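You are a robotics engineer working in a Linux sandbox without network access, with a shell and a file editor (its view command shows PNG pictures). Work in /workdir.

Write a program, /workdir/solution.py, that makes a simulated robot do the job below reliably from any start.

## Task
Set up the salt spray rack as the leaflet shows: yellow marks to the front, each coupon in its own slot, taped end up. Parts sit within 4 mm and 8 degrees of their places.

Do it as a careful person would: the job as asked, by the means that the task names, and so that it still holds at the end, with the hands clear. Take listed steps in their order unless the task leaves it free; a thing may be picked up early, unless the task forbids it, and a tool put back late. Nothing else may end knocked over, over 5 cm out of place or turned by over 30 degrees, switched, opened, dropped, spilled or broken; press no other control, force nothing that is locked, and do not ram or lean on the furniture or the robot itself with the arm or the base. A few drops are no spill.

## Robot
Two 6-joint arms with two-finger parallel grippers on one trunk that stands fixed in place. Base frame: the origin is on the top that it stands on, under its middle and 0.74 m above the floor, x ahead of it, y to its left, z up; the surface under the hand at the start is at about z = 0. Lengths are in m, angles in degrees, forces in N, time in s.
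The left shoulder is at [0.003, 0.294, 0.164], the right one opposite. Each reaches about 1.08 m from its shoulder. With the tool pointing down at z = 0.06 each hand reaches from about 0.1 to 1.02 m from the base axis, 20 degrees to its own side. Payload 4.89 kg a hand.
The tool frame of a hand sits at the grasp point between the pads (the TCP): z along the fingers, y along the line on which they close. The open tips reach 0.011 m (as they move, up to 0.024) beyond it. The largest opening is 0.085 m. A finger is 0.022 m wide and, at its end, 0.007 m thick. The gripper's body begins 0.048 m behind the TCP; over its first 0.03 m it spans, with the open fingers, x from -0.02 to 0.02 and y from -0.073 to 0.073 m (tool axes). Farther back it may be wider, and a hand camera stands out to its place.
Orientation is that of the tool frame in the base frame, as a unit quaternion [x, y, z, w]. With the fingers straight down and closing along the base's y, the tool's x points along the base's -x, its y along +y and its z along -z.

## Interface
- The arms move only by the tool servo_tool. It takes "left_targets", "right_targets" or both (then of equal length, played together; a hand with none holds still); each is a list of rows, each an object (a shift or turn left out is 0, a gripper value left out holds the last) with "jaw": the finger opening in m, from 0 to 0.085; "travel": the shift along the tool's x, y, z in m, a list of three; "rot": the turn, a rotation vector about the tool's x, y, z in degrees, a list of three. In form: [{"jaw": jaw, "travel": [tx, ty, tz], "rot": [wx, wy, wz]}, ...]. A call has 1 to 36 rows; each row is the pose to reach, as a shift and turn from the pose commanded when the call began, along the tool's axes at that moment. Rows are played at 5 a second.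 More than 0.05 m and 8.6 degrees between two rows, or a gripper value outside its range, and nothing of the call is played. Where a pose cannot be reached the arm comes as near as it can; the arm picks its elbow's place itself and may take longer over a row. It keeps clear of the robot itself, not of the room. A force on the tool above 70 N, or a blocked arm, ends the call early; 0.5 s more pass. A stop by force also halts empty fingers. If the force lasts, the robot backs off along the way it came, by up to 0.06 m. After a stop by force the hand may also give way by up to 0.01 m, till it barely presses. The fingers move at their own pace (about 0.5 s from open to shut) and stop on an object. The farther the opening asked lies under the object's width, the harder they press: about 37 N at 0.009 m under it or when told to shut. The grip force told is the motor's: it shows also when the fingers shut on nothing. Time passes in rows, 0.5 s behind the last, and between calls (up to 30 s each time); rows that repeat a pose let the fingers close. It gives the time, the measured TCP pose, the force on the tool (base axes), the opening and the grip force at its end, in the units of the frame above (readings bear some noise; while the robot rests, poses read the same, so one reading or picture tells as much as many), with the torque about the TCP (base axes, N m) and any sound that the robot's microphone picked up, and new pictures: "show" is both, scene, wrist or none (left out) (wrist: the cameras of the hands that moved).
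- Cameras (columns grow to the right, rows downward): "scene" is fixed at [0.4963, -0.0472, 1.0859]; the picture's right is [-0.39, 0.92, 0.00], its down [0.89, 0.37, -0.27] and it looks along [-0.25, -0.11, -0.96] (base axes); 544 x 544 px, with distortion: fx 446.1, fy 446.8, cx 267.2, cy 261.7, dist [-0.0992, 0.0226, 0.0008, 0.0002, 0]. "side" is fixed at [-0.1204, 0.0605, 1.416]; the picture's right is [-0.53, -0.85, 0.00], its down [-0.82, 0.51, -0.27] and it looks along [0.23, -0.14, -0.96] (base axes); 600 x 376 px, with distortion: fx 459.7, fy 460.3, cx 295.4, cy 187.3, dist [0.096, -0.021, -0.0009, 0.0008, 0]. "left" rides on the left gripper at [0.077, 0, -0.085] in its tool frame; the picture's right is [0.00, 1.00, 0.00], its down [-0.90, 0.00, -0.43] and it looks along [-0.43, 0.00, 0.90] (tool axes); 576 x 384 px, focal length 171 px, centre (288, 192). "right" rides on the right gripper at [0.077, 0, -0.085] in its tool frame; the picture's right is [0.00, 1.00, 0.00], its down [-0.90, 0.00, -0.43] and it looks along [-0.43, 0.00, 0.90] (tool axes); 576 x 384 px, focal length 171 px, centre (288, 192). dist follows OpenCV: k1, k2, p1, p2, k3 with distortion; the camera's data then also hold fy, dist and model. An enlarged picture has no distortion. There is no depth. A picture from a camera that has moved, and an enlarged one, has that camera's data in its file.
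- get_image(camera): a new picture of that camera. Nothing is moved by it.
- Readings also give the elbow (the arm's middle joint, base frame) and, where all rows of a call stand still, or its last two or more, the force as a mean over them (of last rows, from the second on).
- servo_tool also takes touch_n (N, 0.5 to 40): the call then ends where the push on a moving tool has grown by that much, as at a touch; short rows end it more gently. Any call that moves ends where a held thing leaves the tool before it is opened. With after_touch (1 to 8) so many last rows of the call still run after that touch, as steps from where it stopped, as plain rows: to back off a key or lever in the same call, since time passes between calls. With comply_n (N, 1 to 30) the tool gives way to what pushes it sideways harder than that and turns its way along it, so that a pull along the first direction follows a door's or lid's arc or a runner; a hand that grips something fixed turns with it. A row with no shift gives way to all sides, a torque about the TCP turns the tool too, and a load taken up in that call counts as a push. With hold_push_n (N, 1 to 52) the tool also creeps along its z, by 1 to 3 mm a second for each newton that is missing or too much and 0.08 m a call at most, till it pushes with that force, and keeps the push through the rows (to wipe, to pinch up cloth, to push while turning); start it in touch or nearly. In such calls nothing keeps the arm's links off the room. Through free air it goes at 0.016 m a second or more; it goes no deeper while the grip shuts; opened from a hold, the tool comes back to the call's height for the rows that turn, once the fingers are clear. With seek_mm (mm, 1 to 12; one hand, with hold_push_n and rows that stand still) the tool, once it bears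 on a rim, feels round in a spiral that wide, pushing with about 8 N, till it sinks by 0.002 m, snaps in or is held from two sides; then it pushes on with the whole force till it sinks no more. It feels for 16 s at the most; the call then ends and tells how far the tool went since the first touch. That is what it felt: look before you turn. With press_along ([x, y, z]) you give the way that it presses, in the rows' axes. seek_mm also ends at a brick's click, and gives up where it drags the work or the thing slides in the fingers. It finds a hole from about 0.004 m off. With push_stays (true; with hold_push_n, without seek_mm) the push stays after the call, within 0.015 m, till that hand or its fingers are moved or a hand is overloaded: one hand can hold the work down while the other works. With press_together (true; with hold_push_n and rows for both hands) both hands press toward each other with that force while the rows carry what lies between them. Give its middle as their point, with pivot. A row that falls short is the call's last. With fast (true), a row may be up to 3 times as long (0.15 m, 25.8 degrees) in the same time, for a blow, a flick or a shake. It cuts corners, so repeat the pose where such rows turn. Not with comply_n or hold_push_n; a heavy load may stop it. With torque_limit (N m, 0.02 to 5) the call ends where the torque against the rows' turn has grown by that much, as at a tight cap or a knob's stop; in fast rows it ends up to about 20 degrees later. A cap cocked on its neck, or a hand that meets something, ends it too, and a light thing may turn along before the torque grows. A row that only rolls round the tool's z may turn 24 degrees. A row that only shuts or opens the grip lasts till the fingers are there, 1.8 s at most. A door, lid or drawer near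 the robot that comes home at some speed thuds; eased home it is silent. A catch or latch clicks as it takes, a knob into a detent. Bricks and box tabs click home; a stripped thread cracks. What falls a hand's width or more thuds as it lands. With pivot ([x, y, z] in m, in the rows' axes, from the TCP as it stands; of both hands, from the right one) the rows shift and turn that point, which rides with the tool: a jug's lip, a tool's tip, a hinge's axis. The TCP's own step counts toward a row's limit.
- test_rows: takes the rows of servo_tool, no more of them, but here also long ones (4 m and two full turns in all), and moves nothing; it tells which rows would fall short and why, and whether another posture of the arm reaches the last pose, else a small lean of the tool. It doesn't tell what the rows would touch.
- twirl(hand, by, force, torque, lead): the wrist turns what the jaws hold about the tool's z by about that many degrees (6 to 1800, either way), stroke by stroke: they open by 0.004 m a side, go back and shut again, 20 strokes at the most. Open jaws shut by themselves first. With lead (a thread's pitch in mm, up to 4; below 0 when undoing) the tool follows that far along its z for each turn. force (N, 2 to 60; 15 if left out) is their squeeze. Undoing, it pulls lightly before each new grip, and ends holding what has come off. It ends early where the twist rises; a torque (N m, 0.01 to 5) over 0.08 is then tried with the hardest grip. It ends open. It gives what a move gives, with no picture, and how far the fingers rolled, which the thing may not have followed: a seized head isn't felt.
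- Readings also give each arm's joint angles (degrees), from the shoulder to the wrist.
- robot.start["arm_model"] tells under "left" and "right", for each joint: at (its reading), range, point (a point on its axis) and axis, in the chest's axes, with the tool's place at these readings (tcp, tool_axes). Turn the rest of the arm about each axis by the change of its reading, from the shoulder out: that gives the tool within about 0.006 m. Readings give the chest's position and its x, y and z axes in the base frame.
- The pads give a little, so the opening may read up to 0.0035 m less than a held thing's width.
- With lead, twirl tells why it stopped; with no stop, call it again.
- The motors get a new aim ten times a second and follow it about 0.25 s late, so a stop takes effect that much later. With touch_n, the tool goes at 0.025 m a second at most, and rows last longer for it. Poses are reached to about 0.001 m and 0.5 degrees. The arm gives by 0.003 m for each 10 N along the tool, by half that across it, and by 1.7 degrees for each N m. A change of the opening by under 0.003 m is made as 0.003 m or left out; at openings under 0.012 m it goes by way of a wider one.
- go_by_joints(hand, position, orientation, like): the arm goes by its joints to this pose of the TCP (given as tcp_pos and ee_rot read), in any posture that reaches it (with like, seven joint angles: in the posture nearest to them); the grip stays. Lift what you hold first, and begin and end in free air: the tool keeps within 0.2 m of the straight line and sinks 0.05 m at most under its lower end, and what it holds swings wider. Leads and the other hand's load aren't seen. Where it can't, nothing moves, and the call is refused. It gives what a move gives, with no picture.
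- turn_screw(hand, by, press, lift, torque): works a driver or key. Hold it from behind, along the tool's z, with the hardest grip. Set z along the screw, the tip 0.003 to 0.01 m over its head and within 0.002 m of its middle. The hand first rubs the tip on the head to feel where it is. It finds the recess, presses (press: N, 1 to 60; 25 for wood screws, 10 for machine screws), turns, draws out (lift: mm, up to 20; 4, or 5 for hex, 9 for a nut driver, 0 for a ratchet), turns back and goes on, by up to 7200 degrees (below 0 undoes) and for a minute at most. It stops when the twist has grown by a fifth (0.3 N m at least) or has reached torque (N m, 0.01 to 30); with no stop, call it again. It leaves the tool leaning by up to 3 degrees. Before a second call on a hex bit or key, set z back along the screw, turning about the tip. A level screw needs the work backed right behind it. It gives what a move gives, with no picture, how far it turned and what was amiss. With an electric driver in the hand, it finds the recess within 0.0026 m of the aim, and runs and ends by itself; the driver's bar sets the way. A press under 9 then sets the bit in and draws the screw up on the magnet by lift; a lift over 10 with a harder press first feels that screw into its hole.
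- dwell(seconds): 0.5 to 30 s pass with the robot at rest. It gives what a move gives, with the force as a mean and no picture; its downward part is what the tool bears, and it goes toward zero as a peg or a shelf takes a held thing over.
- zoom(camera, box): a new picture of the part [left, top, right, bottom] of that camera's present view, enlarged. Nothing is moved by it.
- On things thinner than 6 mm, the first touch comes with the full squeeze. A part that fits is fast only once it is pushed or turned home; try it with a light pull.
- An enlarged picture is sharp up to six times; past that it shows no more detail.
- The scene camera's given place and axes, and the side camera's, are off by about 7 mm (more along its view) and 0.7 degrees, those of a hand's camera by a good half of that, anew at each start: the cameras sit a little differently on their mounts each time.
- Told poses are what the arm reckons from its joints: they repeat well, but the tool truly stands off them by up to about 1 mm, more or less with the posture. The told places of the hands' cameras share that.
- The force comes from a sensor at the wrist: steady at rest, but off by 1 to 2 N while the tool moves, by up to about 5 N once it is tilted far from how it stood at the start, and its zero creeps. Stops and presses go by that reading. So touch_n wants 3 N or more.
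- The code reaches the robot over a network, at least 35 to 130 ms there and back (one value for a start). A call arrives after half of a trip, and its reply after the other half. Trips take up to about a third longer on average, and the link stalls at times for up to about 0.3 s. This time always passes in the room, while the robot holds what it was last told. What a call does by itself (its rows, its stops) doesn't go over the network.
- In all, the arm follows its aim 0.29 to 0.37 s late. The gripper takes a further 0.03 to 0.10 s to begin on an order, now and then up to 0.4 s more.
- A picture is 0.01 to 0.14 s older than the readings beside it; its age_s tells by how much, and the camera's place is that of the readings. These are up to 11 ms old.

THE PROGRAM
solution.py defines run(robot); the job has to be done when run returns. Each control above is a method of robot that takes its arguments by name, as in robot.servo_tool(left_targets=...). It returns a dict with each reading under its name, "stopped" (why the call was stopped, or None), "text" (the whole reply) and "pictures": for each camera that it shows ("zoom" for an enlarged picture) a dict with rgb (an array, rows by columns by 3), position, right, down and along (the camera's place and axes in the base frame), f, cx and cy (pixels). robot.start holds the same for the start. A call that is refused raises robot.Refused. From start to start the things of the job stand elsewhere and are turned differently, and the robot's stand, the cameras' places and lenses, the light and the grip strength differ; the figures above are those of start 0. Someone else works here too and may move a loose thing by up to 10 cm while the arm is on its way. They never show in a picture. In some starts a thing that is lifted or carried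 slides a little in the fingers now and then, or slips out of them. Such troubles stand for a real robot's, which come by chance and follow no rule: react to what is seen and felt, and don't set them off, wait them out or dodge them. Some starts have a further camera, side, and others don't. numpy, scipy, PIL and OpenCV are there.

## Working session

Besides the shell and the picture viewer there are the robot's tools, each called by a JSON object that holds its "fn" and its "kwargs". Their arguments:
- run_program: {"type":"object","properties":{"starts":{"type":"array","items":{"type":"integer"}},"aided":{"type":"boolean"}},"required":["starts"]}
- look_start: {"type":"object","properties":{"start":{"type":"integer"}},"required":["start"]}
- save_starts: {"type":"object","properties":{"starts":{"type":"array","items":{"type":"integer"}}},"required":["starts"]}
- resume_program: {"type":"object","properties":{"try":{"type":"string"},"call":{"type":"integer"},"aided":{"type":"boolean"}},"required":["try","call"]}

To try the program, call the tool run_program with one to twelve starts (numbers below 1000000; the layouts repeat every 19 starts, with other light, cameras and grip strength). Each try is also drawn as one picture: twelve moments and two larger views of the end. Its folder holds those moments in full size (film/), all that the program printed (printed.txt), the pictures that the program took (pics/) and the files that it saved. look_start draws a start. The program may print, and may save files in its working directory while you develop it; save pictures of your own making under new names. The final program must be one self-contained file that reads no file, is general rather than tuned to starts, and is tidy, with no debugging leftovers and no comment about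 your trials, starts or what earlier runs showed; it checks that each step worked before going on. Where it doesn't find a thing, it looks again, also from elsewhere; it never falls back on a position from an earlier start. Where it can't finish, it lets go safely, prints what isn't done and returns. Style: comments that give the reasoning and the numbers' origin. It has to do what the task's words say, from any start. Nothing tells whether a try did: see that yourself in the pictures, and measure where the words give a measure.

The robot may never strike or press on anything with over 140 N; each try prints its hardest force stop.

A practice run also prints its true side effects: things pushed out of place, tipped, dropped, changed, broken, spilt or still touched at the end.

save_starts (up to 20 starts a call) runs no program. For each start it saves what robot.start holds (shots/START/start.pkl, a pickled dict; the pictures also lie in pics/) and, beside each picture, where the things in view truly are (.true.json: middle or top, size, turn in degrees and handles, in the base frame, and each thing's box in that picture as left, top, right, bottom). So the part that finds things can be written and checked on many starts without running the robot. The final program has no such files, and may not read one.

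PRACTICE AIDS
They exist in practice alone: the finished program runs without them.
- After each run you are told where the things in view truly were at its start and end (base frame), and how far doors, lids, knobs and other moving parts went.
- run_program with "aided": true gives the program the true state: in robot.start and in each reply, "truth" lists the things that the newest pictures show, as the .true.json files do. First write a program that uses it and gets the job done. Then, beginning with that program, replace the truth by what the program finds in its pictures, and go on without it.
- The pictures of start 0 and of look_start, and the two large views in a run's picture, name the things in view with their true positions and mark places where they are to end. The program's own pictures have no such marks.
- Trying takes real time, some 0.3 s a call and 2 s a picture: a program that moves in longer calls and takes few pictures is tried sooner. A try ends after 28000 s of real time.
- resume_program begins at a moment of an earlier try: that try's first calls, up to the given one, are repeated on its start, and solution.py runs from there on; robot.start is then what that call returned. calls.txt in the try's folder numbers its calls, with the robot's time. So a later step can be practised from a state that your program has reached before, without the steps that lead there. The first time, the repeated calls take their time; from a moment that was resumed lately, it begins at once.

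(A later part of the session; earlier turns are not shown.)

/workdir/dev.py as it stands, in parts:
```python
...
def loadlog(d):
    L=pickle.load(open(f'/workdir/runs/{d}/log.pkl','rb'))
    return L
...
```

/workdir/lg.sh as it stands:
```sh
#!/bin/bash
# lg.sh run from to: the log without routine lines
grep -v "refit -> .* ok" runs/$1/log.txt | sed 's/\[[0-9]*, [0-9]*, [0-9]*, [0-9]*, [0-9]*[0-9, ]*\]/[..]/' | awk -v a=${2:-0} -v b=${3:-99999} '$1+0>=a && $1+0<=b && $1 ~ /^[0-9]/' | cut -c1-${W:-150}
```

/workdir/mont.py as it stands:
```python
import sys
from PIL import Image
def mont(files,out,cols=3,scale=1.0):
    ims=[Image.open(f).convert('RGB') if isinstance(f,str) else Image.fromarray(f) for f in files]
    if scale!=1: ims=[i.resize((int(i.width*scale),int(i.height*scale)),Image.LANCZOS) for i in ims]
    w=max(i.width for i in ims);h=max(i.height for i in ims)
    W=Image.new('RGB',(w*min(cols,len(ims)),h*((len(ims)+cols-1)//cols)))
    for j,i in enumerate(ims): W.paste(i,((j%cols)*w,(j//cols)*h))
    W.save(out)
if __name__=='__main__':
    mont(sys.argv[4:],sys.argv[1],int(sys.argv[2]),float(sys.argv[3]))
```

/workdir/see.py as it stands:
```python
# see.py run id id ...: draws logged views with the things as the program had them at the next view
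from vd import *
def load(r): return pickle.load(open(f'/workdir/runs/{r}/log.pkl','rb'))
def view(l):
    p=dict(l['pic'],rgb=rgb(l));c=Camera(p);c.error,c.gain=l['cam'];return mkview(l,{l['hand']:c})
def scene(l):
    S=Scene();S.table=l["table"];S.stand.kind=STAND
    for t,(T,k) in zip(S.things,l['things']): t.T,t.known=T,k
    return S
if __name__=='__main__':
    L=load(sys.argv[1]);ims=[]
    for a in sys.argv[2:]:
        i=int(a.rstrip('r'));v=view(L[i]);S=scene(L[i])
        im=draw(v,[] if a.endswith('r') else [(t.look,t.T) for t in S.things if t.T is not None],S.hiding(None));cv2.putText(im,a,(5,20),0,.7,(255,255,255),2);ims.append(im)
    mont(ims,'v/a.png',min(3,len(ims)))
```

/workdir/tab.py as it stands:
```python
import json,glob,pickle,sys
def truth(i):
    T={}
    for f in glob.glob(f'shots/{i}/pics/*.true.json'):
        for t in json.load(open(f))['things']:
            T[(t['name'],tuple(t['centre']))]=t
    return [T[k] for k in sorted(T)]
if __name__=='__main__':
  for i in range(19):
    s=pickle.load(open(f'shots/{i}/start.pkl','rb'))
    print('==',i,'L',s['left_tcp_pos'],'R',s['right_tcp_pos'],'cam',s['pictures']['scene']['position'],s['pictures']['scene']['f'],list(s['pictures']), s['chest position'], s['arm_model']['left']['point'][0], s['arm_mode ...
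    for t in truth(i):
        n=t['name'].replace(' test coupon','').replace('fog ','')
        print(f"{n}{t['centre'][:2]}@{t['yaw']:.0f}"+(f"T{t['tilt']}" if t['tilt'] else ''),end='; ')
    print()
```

```bash
cd /workdir && for r in 36 23 24 25 29; do echo == $r; grep -E "SHOVE|TOUCH|TROUBLE|pick funnel|STOP|GONE|SLID|NO ROUTE" runs/021_start$r/log.txt | sed 's/\[[0-9]*, [0-9]*, [0-9]*, [0-9]*, [0-9]*[0-9, ]*\]/[..]/; s/  */ /g' | cut -c1-130; done
```

```text
== 36
 232.4 shove -> SHOVE comb left cost 0.5 by [ 66.8 -12.8 0. ] lean 25 
 257.4 SHOVED to [347, -251, 13] tilt 0 yaw -101 ERR [4.1 0.2 0.4] true tilt 0 yaw -101
 273.9 shove -> SHOVE collector right cost 0.4 by [-38. -0. 0.] lean 25 [2s]
 297.8 SHOVED to [243, -114, 38] tilt 1 yaw 0 ERR [-1.7 1.3 0. ] true tilt 0 yaw 44
 314.1 shove -> SHOVE funnel right cost 0.4 by [ 0. -38. 0.] lean 25 [3s]
 340.3 SHOVED to [136, 45, 36] tilt 0 yaw 0 ERR [ -6.9 -16. 19.1] true tilt 69 yaw -38
 386.4 shove -> SHOVE funnel right cost 2.0 by [-12.4 35.9 0. ] lean 25 [6s]
 410.6 SHOVED to [133, 90, 17] tilt 69 yaw 19 ERR [-9.2 24.3 0. ] true tilt 69 yaw -34
 861.4 drive -> NO ROUTE left [ 59.4 -40.1 89.8 49.6 89.8 -105.7] [ 102.3 -22. 121.6 71. 118. -117.6] 
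 861.4 drive -> NO ROUTE left [ 59.4 -40.1 89.8 49.6 89.8 -105.7] [106. -27.6 124.5 71.5 124. 130.3] 
 861.4 drive -> NO ROUTE left [ 59.4 -40.1 89.8 49.6 89.8 -105.7] [ 85.1 -43.2 126.6 77.4 116.9 103. ] 
 861.4 drive -> NO ROUTE left [ 59.4 -40.1 89.8 49.6 89.8 -105.7] [ 89.1 -20.5 99.6 60. 110.1 135.2] 
 861.4 drive -> NO ROUTE left [ 59.4 -40.1 89.8 49.6 89.8 -105.7] [104.2 -31.7 106.8 61.9 114.3 119.7] 
1029.1 drive -> NO ROUTE left [ 60.1 -39.9 89.9 49.8 90.1 90.7] [ 98.3 -15.6 117.5 72.6 117.2 -116. ] [3s]
1029.1 drive -> NO ROUTE left [ 60.1 -39.9 89.9 49.8 90.1 90.7] [ 84.5 -35.6 123.8 79.7 116.3 108.6] [3s]
1029.1 drive -> NO ROUTE left [ 60.1 -39.9 89.9 49.8 90.1 90.7] [101.7 -20.9 120.8 73.6 123.4 131.8] [3s]
1029.1 drive -> NO ROUTE left [ 60.1 -39.9 89.9 49.8 90.1 90.7] [102.3 -28.1 105.5 64.7 114.6 118.6] [3s]
1154.7 pick funnel right cost 0.3 g38 w6 lean 0/0 call 584
1197.3 pick funnel right cost 2.1 g42 w6 lean 54/15 call 612
1229.7 STOP stopped in row 28 (right hand): the held thing left the tool; the commanded pose is now the measured one call 630
1231.0 TROUBLE the funnel has slipped out
1262.1 pick funnel left cost 2.3 g40 w6 lean 41/30 call 647
1302.3 held 0.58 [182] SLID [-3.3 1.7 -4.4] [-0.8 -0.3 -0.2] [2.5 0.9 1.2] true tilt 68 yaw 50
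1333.8 held 0.50 [188, 189] SLID [-0.8 3.4 2.6] [-4.2 0.8 -3.4] [ 0.6 1.2 -0.7] true tilt 5 yaw -70
== 23
 228.5 shove -> SHOVE comb left cost 0.7 by [ 36.4 -57.4 0. ] lean 25 [3s]
 250.2 SHOVED to [201, -174, 13] tilt 0 yaw -148 ERR [3.3 1.1 0.4] true tilt 0 yaw -152
 267.2 shove -> SHOVE collector left cost 0.6 by [-38. 0. 0.] lean 25 
 290.0 SHOVED to [270, -42, 38] tilt 0 yaw -0 ERR [-1.7 -0.4 -0. ] true tilt 0 yaw 165
 308.7 shove -> SHOVE funnel right cost 0.5 by [ -0. -38. 0.] lean 25 [3s]
 333.6 SHOVED to [448, -41, 36] tilt 0 yaw -0 ERR [ -6.8 -12.2 19.2] true tilt 69 yaw 135
 377.3 shove -> SHOVE funnel left cost 2.1 by [ 7.8 -37.2 0. ] lean 0 [4s]
 410.6 SHOVED to [460, -58, 17] tilt 69 yaw 12 ERR [-3.7 -6.6 0.2] true tilt 69 yaw 141
 468.4 GONE ['leaflet'] [54, 55, 56]
 478.1 drive -> NO ROUTE right [ 60.2 0. 25.1 25.1 90.2 -129.2] [ -15. -40. 90. 50. 90. -129.2] [3s]
 478.1 drive -> NO ROUTE right [ 60.2 0. 25.1 25.1 90.2 -129.2] [ 0. -40. 90. 50. 90. -129.2] [3s]
 727.3 GONE ['leaflet'] [96, 97, 98]
1143.4 pick funnel left cost 0.5 g43 w6 lean 0/0 call 592
1196.6 pick funnel right cost 2.1 g42 w6 lean 55/15 call 626
1211.3 drive -> NO ROUTE right [ 45.1 -0.1 50.3 50.4 90.1 -133.1] [ -6.5 18.7 119. 111.3 40. 39.9] 
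1218.8 drive -> NO ROUTE right [ -0.1 -20.1 70.1 50.1 89.9 -133.2] [ -6.5 18.7 119. 111.3 40. 39.9] 
1218.8 TROUBLE there is no way to the funnel
1223.1 pick funnel left cost 2.6 g41 w6 lean 39/30 call 639
1242.6 held 0.51 [182] SLID [ 0.9 -2.3 -2.2] [ 3. -1.3 -1.5] [-0.6 0.1 1.4] true tilt 68 yaw 125
== 24
 218.7 shove -> SHOVE comb left cost 0.6 by [ 3.6 37.8 0. ] lean 0 
 236.5 SHOVED to [300, -319, 14] tilt 0 yaw -95 ERR [ 0.4 -37.3 0.6] true tilt 0 yaw -95
 252.1 shove -> SHOVE collector left cost 1.1 by [ 0. -98. 0.] lean 50 [2s]
 277.2 SHOVED to [208, -606, 38] tilt 0 yaw 0 ERR [11.8 -9. 0.2] true tilt 0 yaw 116
 293.9 shove -> SHOVE funnel right cost 0.4 by [ 0. -38. 0.] lean 25 [4s]
 323.4 SHOVED to [396, -87, 36] tilt 0 yaw 0 ERR [ 9.5 -17.2 19.1] true tilt 69 yaw 26
 370.1 shove -> SHOVE funnel left cost 1.9 by [ 57.8 -35.8 0. ] lean 25 [3s]
 396.8 SHOVED to [437, -101, 17] tilt 69 yaw -32 ERR [10. -9.2 0.1] true tilt 69 yaw -12
 989.4 pick funnel right cost 0.2 g38 w6 lean 0/0 call 523
1029.2 pick funnel right cost 2.0 g37 w6 lean 55/15 call 552
== 25
 118.5 drive -> NO ROUTE left [ 86.1 -24.7 102.9 68.7 101.2 -151.8] [-69. -40.4 109.9 75.6 111.1 42.7] 
 227.8 shove -> SHOVE comb right cost 0.6 by [-10.8 36.4 0. ] lean 25 [2s]
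 277.2 SHOVED to [294, -306, 13] tilt 0 yaw -164 ERR [-1.3 2.7 0.1] true tilt 0 yaw -164
 294.2 shove -> SHOVE collector right cost 1.3 by [ -0. -98. 0.] lean 25 
 320.4 SHOVED to [286, -548, 38] tilt 0 yaw -0 ERR [-2.2 -0.3 0.2] true tilt 0 yaw -78
 338.2 shove -> SHOVE funnel left cost 1.1 by [ 0. -68. 0.] lean 25 
 369.3 SHOVED to [202, -430, 36] tilt 0 yaw 0 ERR [ 1.1 -15.9 19.3] true tilt 69 yaw 122
 404.2 shove -> SHOVE funnel right cost 12.0 by [ 0.6 98. 0. ] lean 25 [4s]
 437.6 SHOVED to [201, -325, 17] tilt 69 yaw -0 ERR [22.1 37.4 0.2] true tilt 69 yaw 74
 711.3 held 0.82 [95] SLID [-1.8 -0.4 12.3] [-0. -1.6 0.4] [ 0.1 -1.2 -1. ] true tilt 19 yaw -145
 873.8 held 0.55 [119] SLID [ 0.2 -0.1 4.1] [-0.1 1.3 0.1] [-0.2 0.6 0.2] true tilt 19 yaw -146
1043.3 pick funnel right cost 0.5 g38 w6 lean 0/0 call 530
1094.1 pick funnel right cost 2.5 g41 w6 lean 41/30 call 561
1121.8 held 0.56 [158] SLID [ 2.8 -4.6 -4.5] [ 5. -0.6 -2.3] [ 0.1 -0.1 0.8] true tilt 70 yaw 71
== 29
 241.0 drive -> NO ROUTE right [ 45.3 -20. 70.1 50.2 90.3 -96.2] [105. 0. 25. 25. 90. -96.2] 
 241.0 drive -> NO ROUTE right [ 45.3 -20. 70.1 50.2 90.3 -96.2] [ 45. -20. 70. 50. 90. -96.2] 
 266.2 shove -> SHOVE comb right cost 0.7 by [-64.1 22.6 0. ] lean 25 [2s]
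 295.6 SHOVED to [175, -163, 13] tilt 0 yaw -109 ERR [-3.6 1. -0. ] true tilt 0 yaw -110
 311.1 shove -> SHOVE collector right cost 0.8 by [-0. 38. 0.] lean 25 
 330.9 SHOVED to [479, -216, 38] tilt 0 yaw 0 ERR [0.6 1.3 0.1] true tilt 0 yaw -165
 340.4 shove -> SHOVE funnel left cost 0.5 by [38. -0. 0.] lean 25 
 365.1 SHOVED to [428, -160, 36] tilt 0 yaw -0 ERR [11.4 0.1 18.8] true tilt 69 yaw -80
 418.5 shove -> SHOVE funnel left cost 12.5 by [68. 1. 0.] lean 0 
 433.8 TOUCH True short by 28.9 call 174
 437.3 SHOVED to [477, -160, 16] tilt 69 yaw 91 ERR [34.6 4.3 -0.9] true tilt 69 yaw -83
 682.4 held 0.75 [99] SLID [-0.5 -0.1 20.1] [-0.3 0.5 -0.1] [-1.4 1.1 -1.3] true tilt 0 yaw -121
 874.5 STOP stopped in row 7 (right hand): the held thing left the tool; the commanded pose is now the measured one call 454
 875.7 TROUBLE the green has slipped out
1115.1 pick funnel right cost 0.3 g38 w6 lean 0/0 call 600
1155.6 pick funnel right cost 10.7 g7 w56 lean 24/45 call 631
```

```bash
cd /workdir && ./lg.sh 021_start23 460 530 | cut -c1-140; grep -c "GONE" runs/02[01]_*/log.txt; grep -h "GONE" runs/02[01]_*/log.txt runs/019*/log.txt | cut -c1-80; python3 see.py 021_start23 54 55 56 96 97 98
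```

```text
 468.4    GONE ['leaflet'] [54, 55, 56]
 468.4    find -> funnel True 0.47 [54, 55, 56] [462, -51, 18] tilt 69 yaw 19 ERR [-1.6  0.4  0.5] true tilt 69 yaw 141 
 468.4   inspect -> True [462, -51, 17] tilt 69 yaw 19 ERR [-1.6  0.4  0.5] true tilt 69 yaw 141 [2s]
 468.4  search -> True [462, -51, 17] tilt 69 yaw 19 ERR [-1.6  0.4  0.5] true tilt 69 yaw 141 [5s]
 468.4  search collector call 184
 468.4   find -> collector False 0.00 []  
 478.1   drive -> NO ROUTE right [  60.2    0.    25.1   25.1   90.2 -129.2] [ -15.   -40.    90.    50.    90.  -129.2] [3s]
 478.1   drive -> NO ROUTE right [  60.2    0.    25.1   25.1   90.2 -129.2] [   0.   -40.    90.    50.    90.  -129.2] [3s]
runs/020_start19/log.txt:1
runs/020_start21/log.txt:0
runs/020_start28/log.txt:0
runs/020_start33/log.txt:0
runs/020_start35/log.txt:0
runs/020_start36/log.txt:2
runs/021_start23/log.txt:2
runs/021_start24/log.txt:0
runs/021_start25/log.txt:0
runs/021_start29/log.txt:0
runs/021_start36/log.txt:0
 732.2   GONE ['comb'] [112]
 881.2   GONE ['comb'] [138]
 903.5   GONE ['funnel'] [141]
 468.4    GONE ['leaflet'] [54, 55, 56]
 727.3    GONE ['leaflet'] [96, 97, 98]
 950.4    GONE ['nickel'] [28, 29, 30]
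 546.9    GONE ['nickel'] [81, 82, 83]
 566.9    GONE ['nickel'] [84, 85, 86]
 649.0    GONE ['nickel'] [96, 97, 98]
 663.8    GONE ['nickel'] [99, 100, 101]
 845.7    GONE ['nickel'] [117, 118, 119]
1204.5    GONE ['nickel'] [178, 179, 180]
1229.7    GONE ['nickel'] [181, 182, 183]
 831.1   GONE ['funnel'] [130]
```

View /workdir/v/a.png

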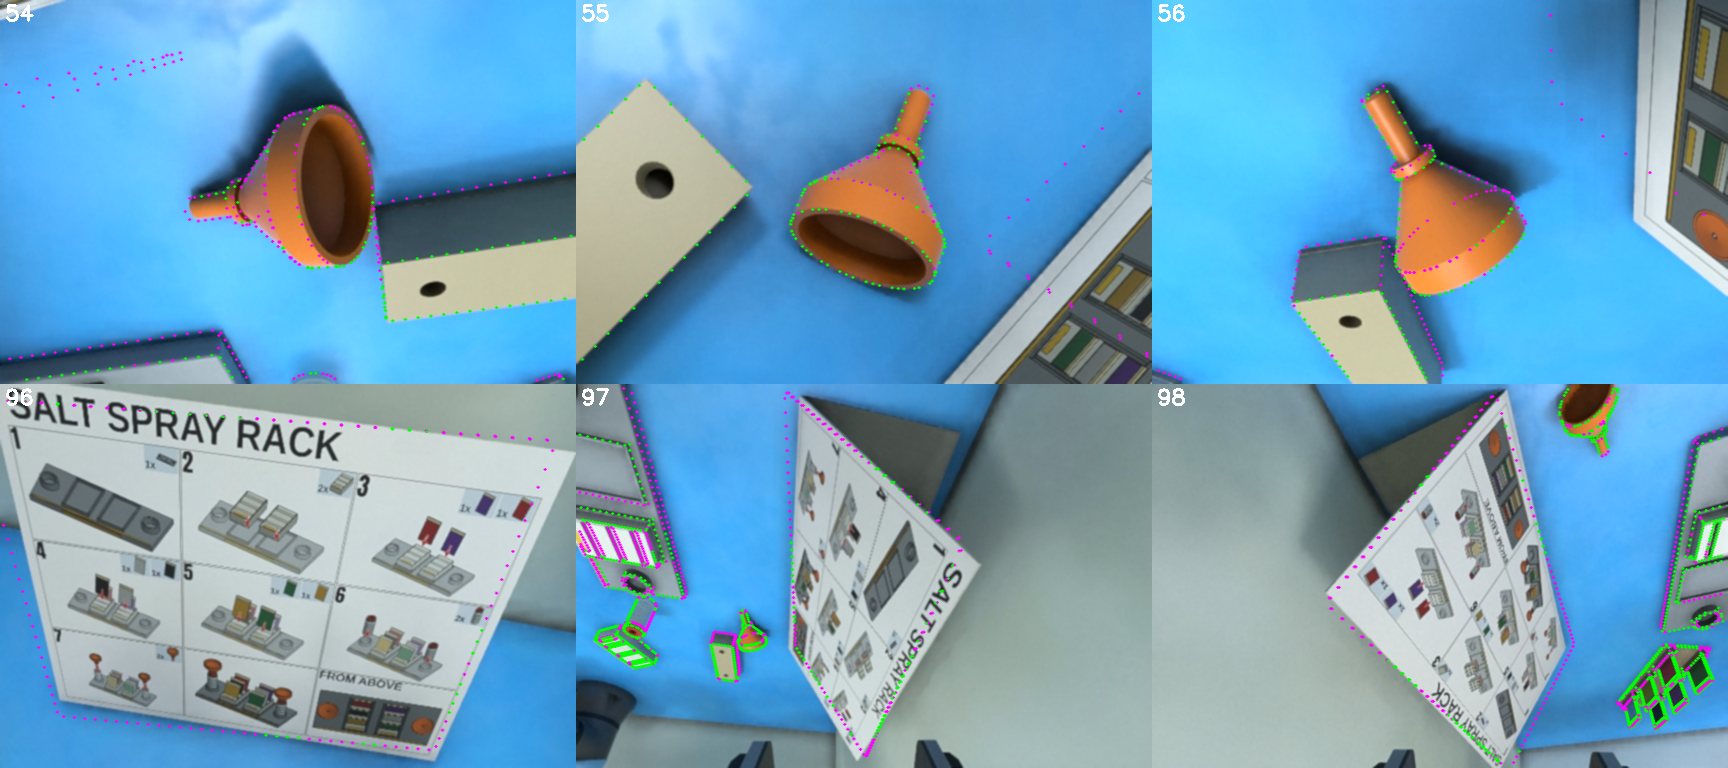

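```bash
cd /workdir && grep -E "leaflet" runs/021_start23/log.txt | cut -c1-170; python3 - <<'E'
from dev import *
import glob
for d in sorted(glob.glob('runs/02[01]_*')):
    L=loadlog(d[5:]);last=None;out=[]
    for i,l in enumerate(L):
        f=[(tuple(np.round(np.array(x['centre'])*1e3).astype(int).tolist()),round(x['yaw'])) for x in l['truth'].get('leaflet',[])]
        if f and f!=last: out.append((i,f));last=f
    T=L[45]['things'][0][0]
    print(d,out,'model',(T[:3,3]*1e3).round(),np.degrees(np.arctan2(T[1,0],T[0,0])).round(1))
E
```

```text
  48.7   find -> leaflet True 0.15 [0, 1, 2, 3, 4, 5, 6, 7, 8, 9, 10, 11] [596, 118, 130] tilt 0 yaw -83 ERR [-21.8   7.2  -2.6] true tilt 0 yaw -92 
  48.7   find -> leaflet True 0.57 [0, 1, 2, 3, 4, 5, 6, 7, 8, 9, 10, 11] [599, 175, 130] tilt 0 yaw -92 ERR [-18.8  64.5  -2.6] true tilt 0 yaw -92 
          leaflet True [600, 169, 130] tilt 0 yaw -92 ERR [-17.8  58.4  -2.6] true tilt 0 yaw -92
 468.4    GONE ['leaflet'] [54, 55, 56]
 617.7  search leaflet call 260
 617.7   find -> leaflet False 0.00 []  
 692.7   find -> leaflet True 0.18 [81, 82, 83, 84, 85, 86, 87, 88, 89, 90, 91, 92, 93, 94, 95] [613, 112, 130] tilt 0 yaw -83 [2s]
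 692.7   inspect leaflet
 727.3    GONE ['leaflet'] [96, 97, 98]
 727.3    find -> leaflet True 0.34 [96, 97, 98] [616, 109, 130] tilt 0 yaw -87 ERR [-21.2   0.8  -2.6] true tilt 0 yaw -88 
 727.3    refit -> leaflet ok 0.38 [96, 97, 98] [616, 109, 130] tilt 0 yaw -87 ERR [-21.2   0.8  -2.6] true tilt 0 yaw -88 
runs/020_start19 [(0, [((567, -88, 133), -90)])] model [565. -88.  -2.] -90.0
runs/020_start21 [(0, [((549, 81, 133), -94)])] model [548.  82.  -2.] -94.4
runs/020_start28 [(0, [((600, 150, 133), -95)])] model [593.  86.  -2.] -94.5
runs/020_start33 [(0, [((562, 89, 133), -91)])] model [561.  89.  -2.] -90.5
runs/020_start35 [(0, [((591, -49, 133), -83)])] model [592. -48.  -2.] -82.3
runs/020_start36 [(0, [((600, 37, 133), -88)])] model [598.  38.  -2.] -88.1
runs/021_start23 [(0, [((618, 111, 133), -92)]), (54, [((637, 108, 133), -88)])] model [621. 168.  -2.] -92.4
runs/021_start24 [(0, [((594, 74, 133), -89)])] model [593.  75.  -2.] -88.3
runs/021_start25 [(0, [((591, 11, 133), -92)])] model [591.  11.  -2.] -91.7
runs/021_start29 [(0, [((596, 32, 133), -81)])] model [594.  33.  -2.] -80.5
runs/021_start36 [(0, [((600, 37, 133), -88)])] model [598.  38.  -2.] -88.2
```

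```bash
cd /workdir && grep -E "^ +leaflet" runs/01[789]_*/log.txt runs/02*/log.txt | sed 's/runs.//; s/.log.txt: *leaflet//' | cut -c1-120; cat see.py; python3 see.py 021_start23 0 1 2 3 4 5 6 7 8 9 10 11
```

```text
017_start14 True [542, 91, 130] tilt 0 yaw -90 ERR [-20.1   1.6  -2.6] true tilt 0 yaw -91
017_start16 True [570, -52, 130] tilt 0 yaw -83
017_start17 True [578, 36, 130] tilt 0 yaw -88
017_start2 True [530, 82, 130] tilt 0 yaw -95 ERR [-19.3   1.2  -2.6] true tilt 0 yaw -94
017_start6 True [569, 12, 130] tilt 0 yaw -92 ERR [-21.7   0.5  -2.6] true tilt 0 yaw -92
017_start9 True [579, 152, 130] tilt 0 yaw -95 ERR [-21.2   2.1  -2.6] true tilt 0 yaw -95
018_start1 True [545, 257, 130] tilt 0 yaw -95 ERR [-20.6   1.8  -2.6] true tilt 0 yaw -95
018_start10 True [574, 28, 130] tilt 0 yaw -80 ERR [-22.3  -4.   -2.6] true tilt 0 yaw -81
018_start11 True [570, -9, 130] tilt 0 yaw -93 ERR [-21.3   1.3  -2.6] true tilt 0 yaw -93
018_start13 True [564, 199, 130] tilt 0 yaw -100 ERR [-21.    4.2  -2.6] true tilt 0 yaw -101
018_start15 True [592, 15, 130] tilt 0 yaw -89 ERR [-20.   35.3  -2.6] true tilt 0 yaw -88
018_start18 True [560, 207, 130] tilt 0 yaw -104 ERR [-20.1   4.6  -2.6] true tilt 0 yaw -104
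018_start3 True [575, 68, 130] tilt 0 yaw -90 ERR [-19.9   0.1  -2.6] true tilt 0 yaw -90
018_start4 True [599, 146, 130] tilt 0 yaw -92 ERR [-18.5  35.   -2.6] true tilt 0 yaw -92
018_start5 True [572, 74, 130] tilt 0 yaw -89 ERR [-21.6  -0.2  -2.6] true tilt 0 yaw -89
018_start7 True [574, -88, 130] tilt 0 yaw -98 ERR [-22.8   2.7  -2.6] true tilt 0 yaw -98
018_start9 True [578, 152, 130] tilt 0 yaw -95 ERR [-22.1   2.   -2.6] true tilt 0 yaw -95
019_start19 True [545, -88, 130] tilt 0 yaw -90
019_start26 True [575, -88, 130] tilt 0 yaw -98 ERR [-22.4   2.7  -2.6] true tilt 0 yaw -98
019_start27 True [593, 150, 130] tilt 0 yaw -86 ERR [-20.2  -0.2  -2.6] true tilt 0 yaw -87
019_start28 True [577, 152, 130] tilt 0 yaw -95 ERR [-22.8   1.9  -2.6] true tilt 0 yaw -95
019_start30 True [569, -9, 130] tilt 0 yaw -93 ERR [-22.3   1.   -2.6] true tilt 0 yaw -93
019_start31 True [605, -2, 130] tilt 0 yaw -89
020_start19 True [545, -88, 130] tilt 0 yaw -90
020_start21 True [527, 83, 130] tilt 0 yaw -94 ERR [-21.9   2.3  -2.6] true tilt 0 yaw -94
020_start28 True [573, 87, 130] tilt 0 yaw -95 ERR [-27.3 -62.7  -2.6] true tilt 0 yaw -95
020_start33 True [541, 89, 130] tilt 0 yaw -91
020_start35 True [571, -51, 130] tilt 0 yaw -82
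020_start36 True [577, 37, 130] tilt 0 yaw -88
021_start23 True [600, 169, 130] tilt 0 yaw -92 ERR [-17.8  58.4  -2.6] true tilt 0 yaw -92
021_start24 True [573, 74, 130] tilt 0 yaw -88 ERR [-21.3   0.4  -2.6] true tilt 0 yaw -89
021_start25 True [571, 11, 130] tilt 0 yaw -92 ERR [-20.4   0.3  -2.6] true tilt 0 yaw -92
021_start29 True [574, 29, 130] tilt 0 yaw -80 ERR [-22.2  -2.8  -2.6] true tilt 0 yaw -81
021_start36 True [577, 37, 130] tilt 0 yaw -88
# see.py run id id ...: draws logged views with the things as the program had them at the next view
from vd import *
def load(r): return pickle.load(open(f'/workdir/runs/{r}/log.pkl','rb'))
def view(l):
    p=dict(l['pic'],rgb=rgb(l));c=Camera(p);c.error,c.gain=l['cam'];return mkview(l,{l['hand']:c})
def scene(l):
    S=Scene();S.table=l["table"];S.stand.kind=STAND
    for t,(T,k) in zip(S.things,l['things']): t.T,t.known=T,k
    return S
if __name__=='__main__':
    L=load(sys.argv[1]);ims=[]
    for a in sys.argv[2:]:
        i=int(a.rstrip('r'));v=view(L[i]);S=scene(L[i])
        im=draw(v,[] if a.endswith('r') else [(t.look,t.T) for t in S.things if t.T is not None],S.hiding(None));cv2.putText(im,a,(5,20),0,.7,(255,255,255),2);ims.append(im)
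    mont(ims,'v/a.png',min(3,len(ims)))
```

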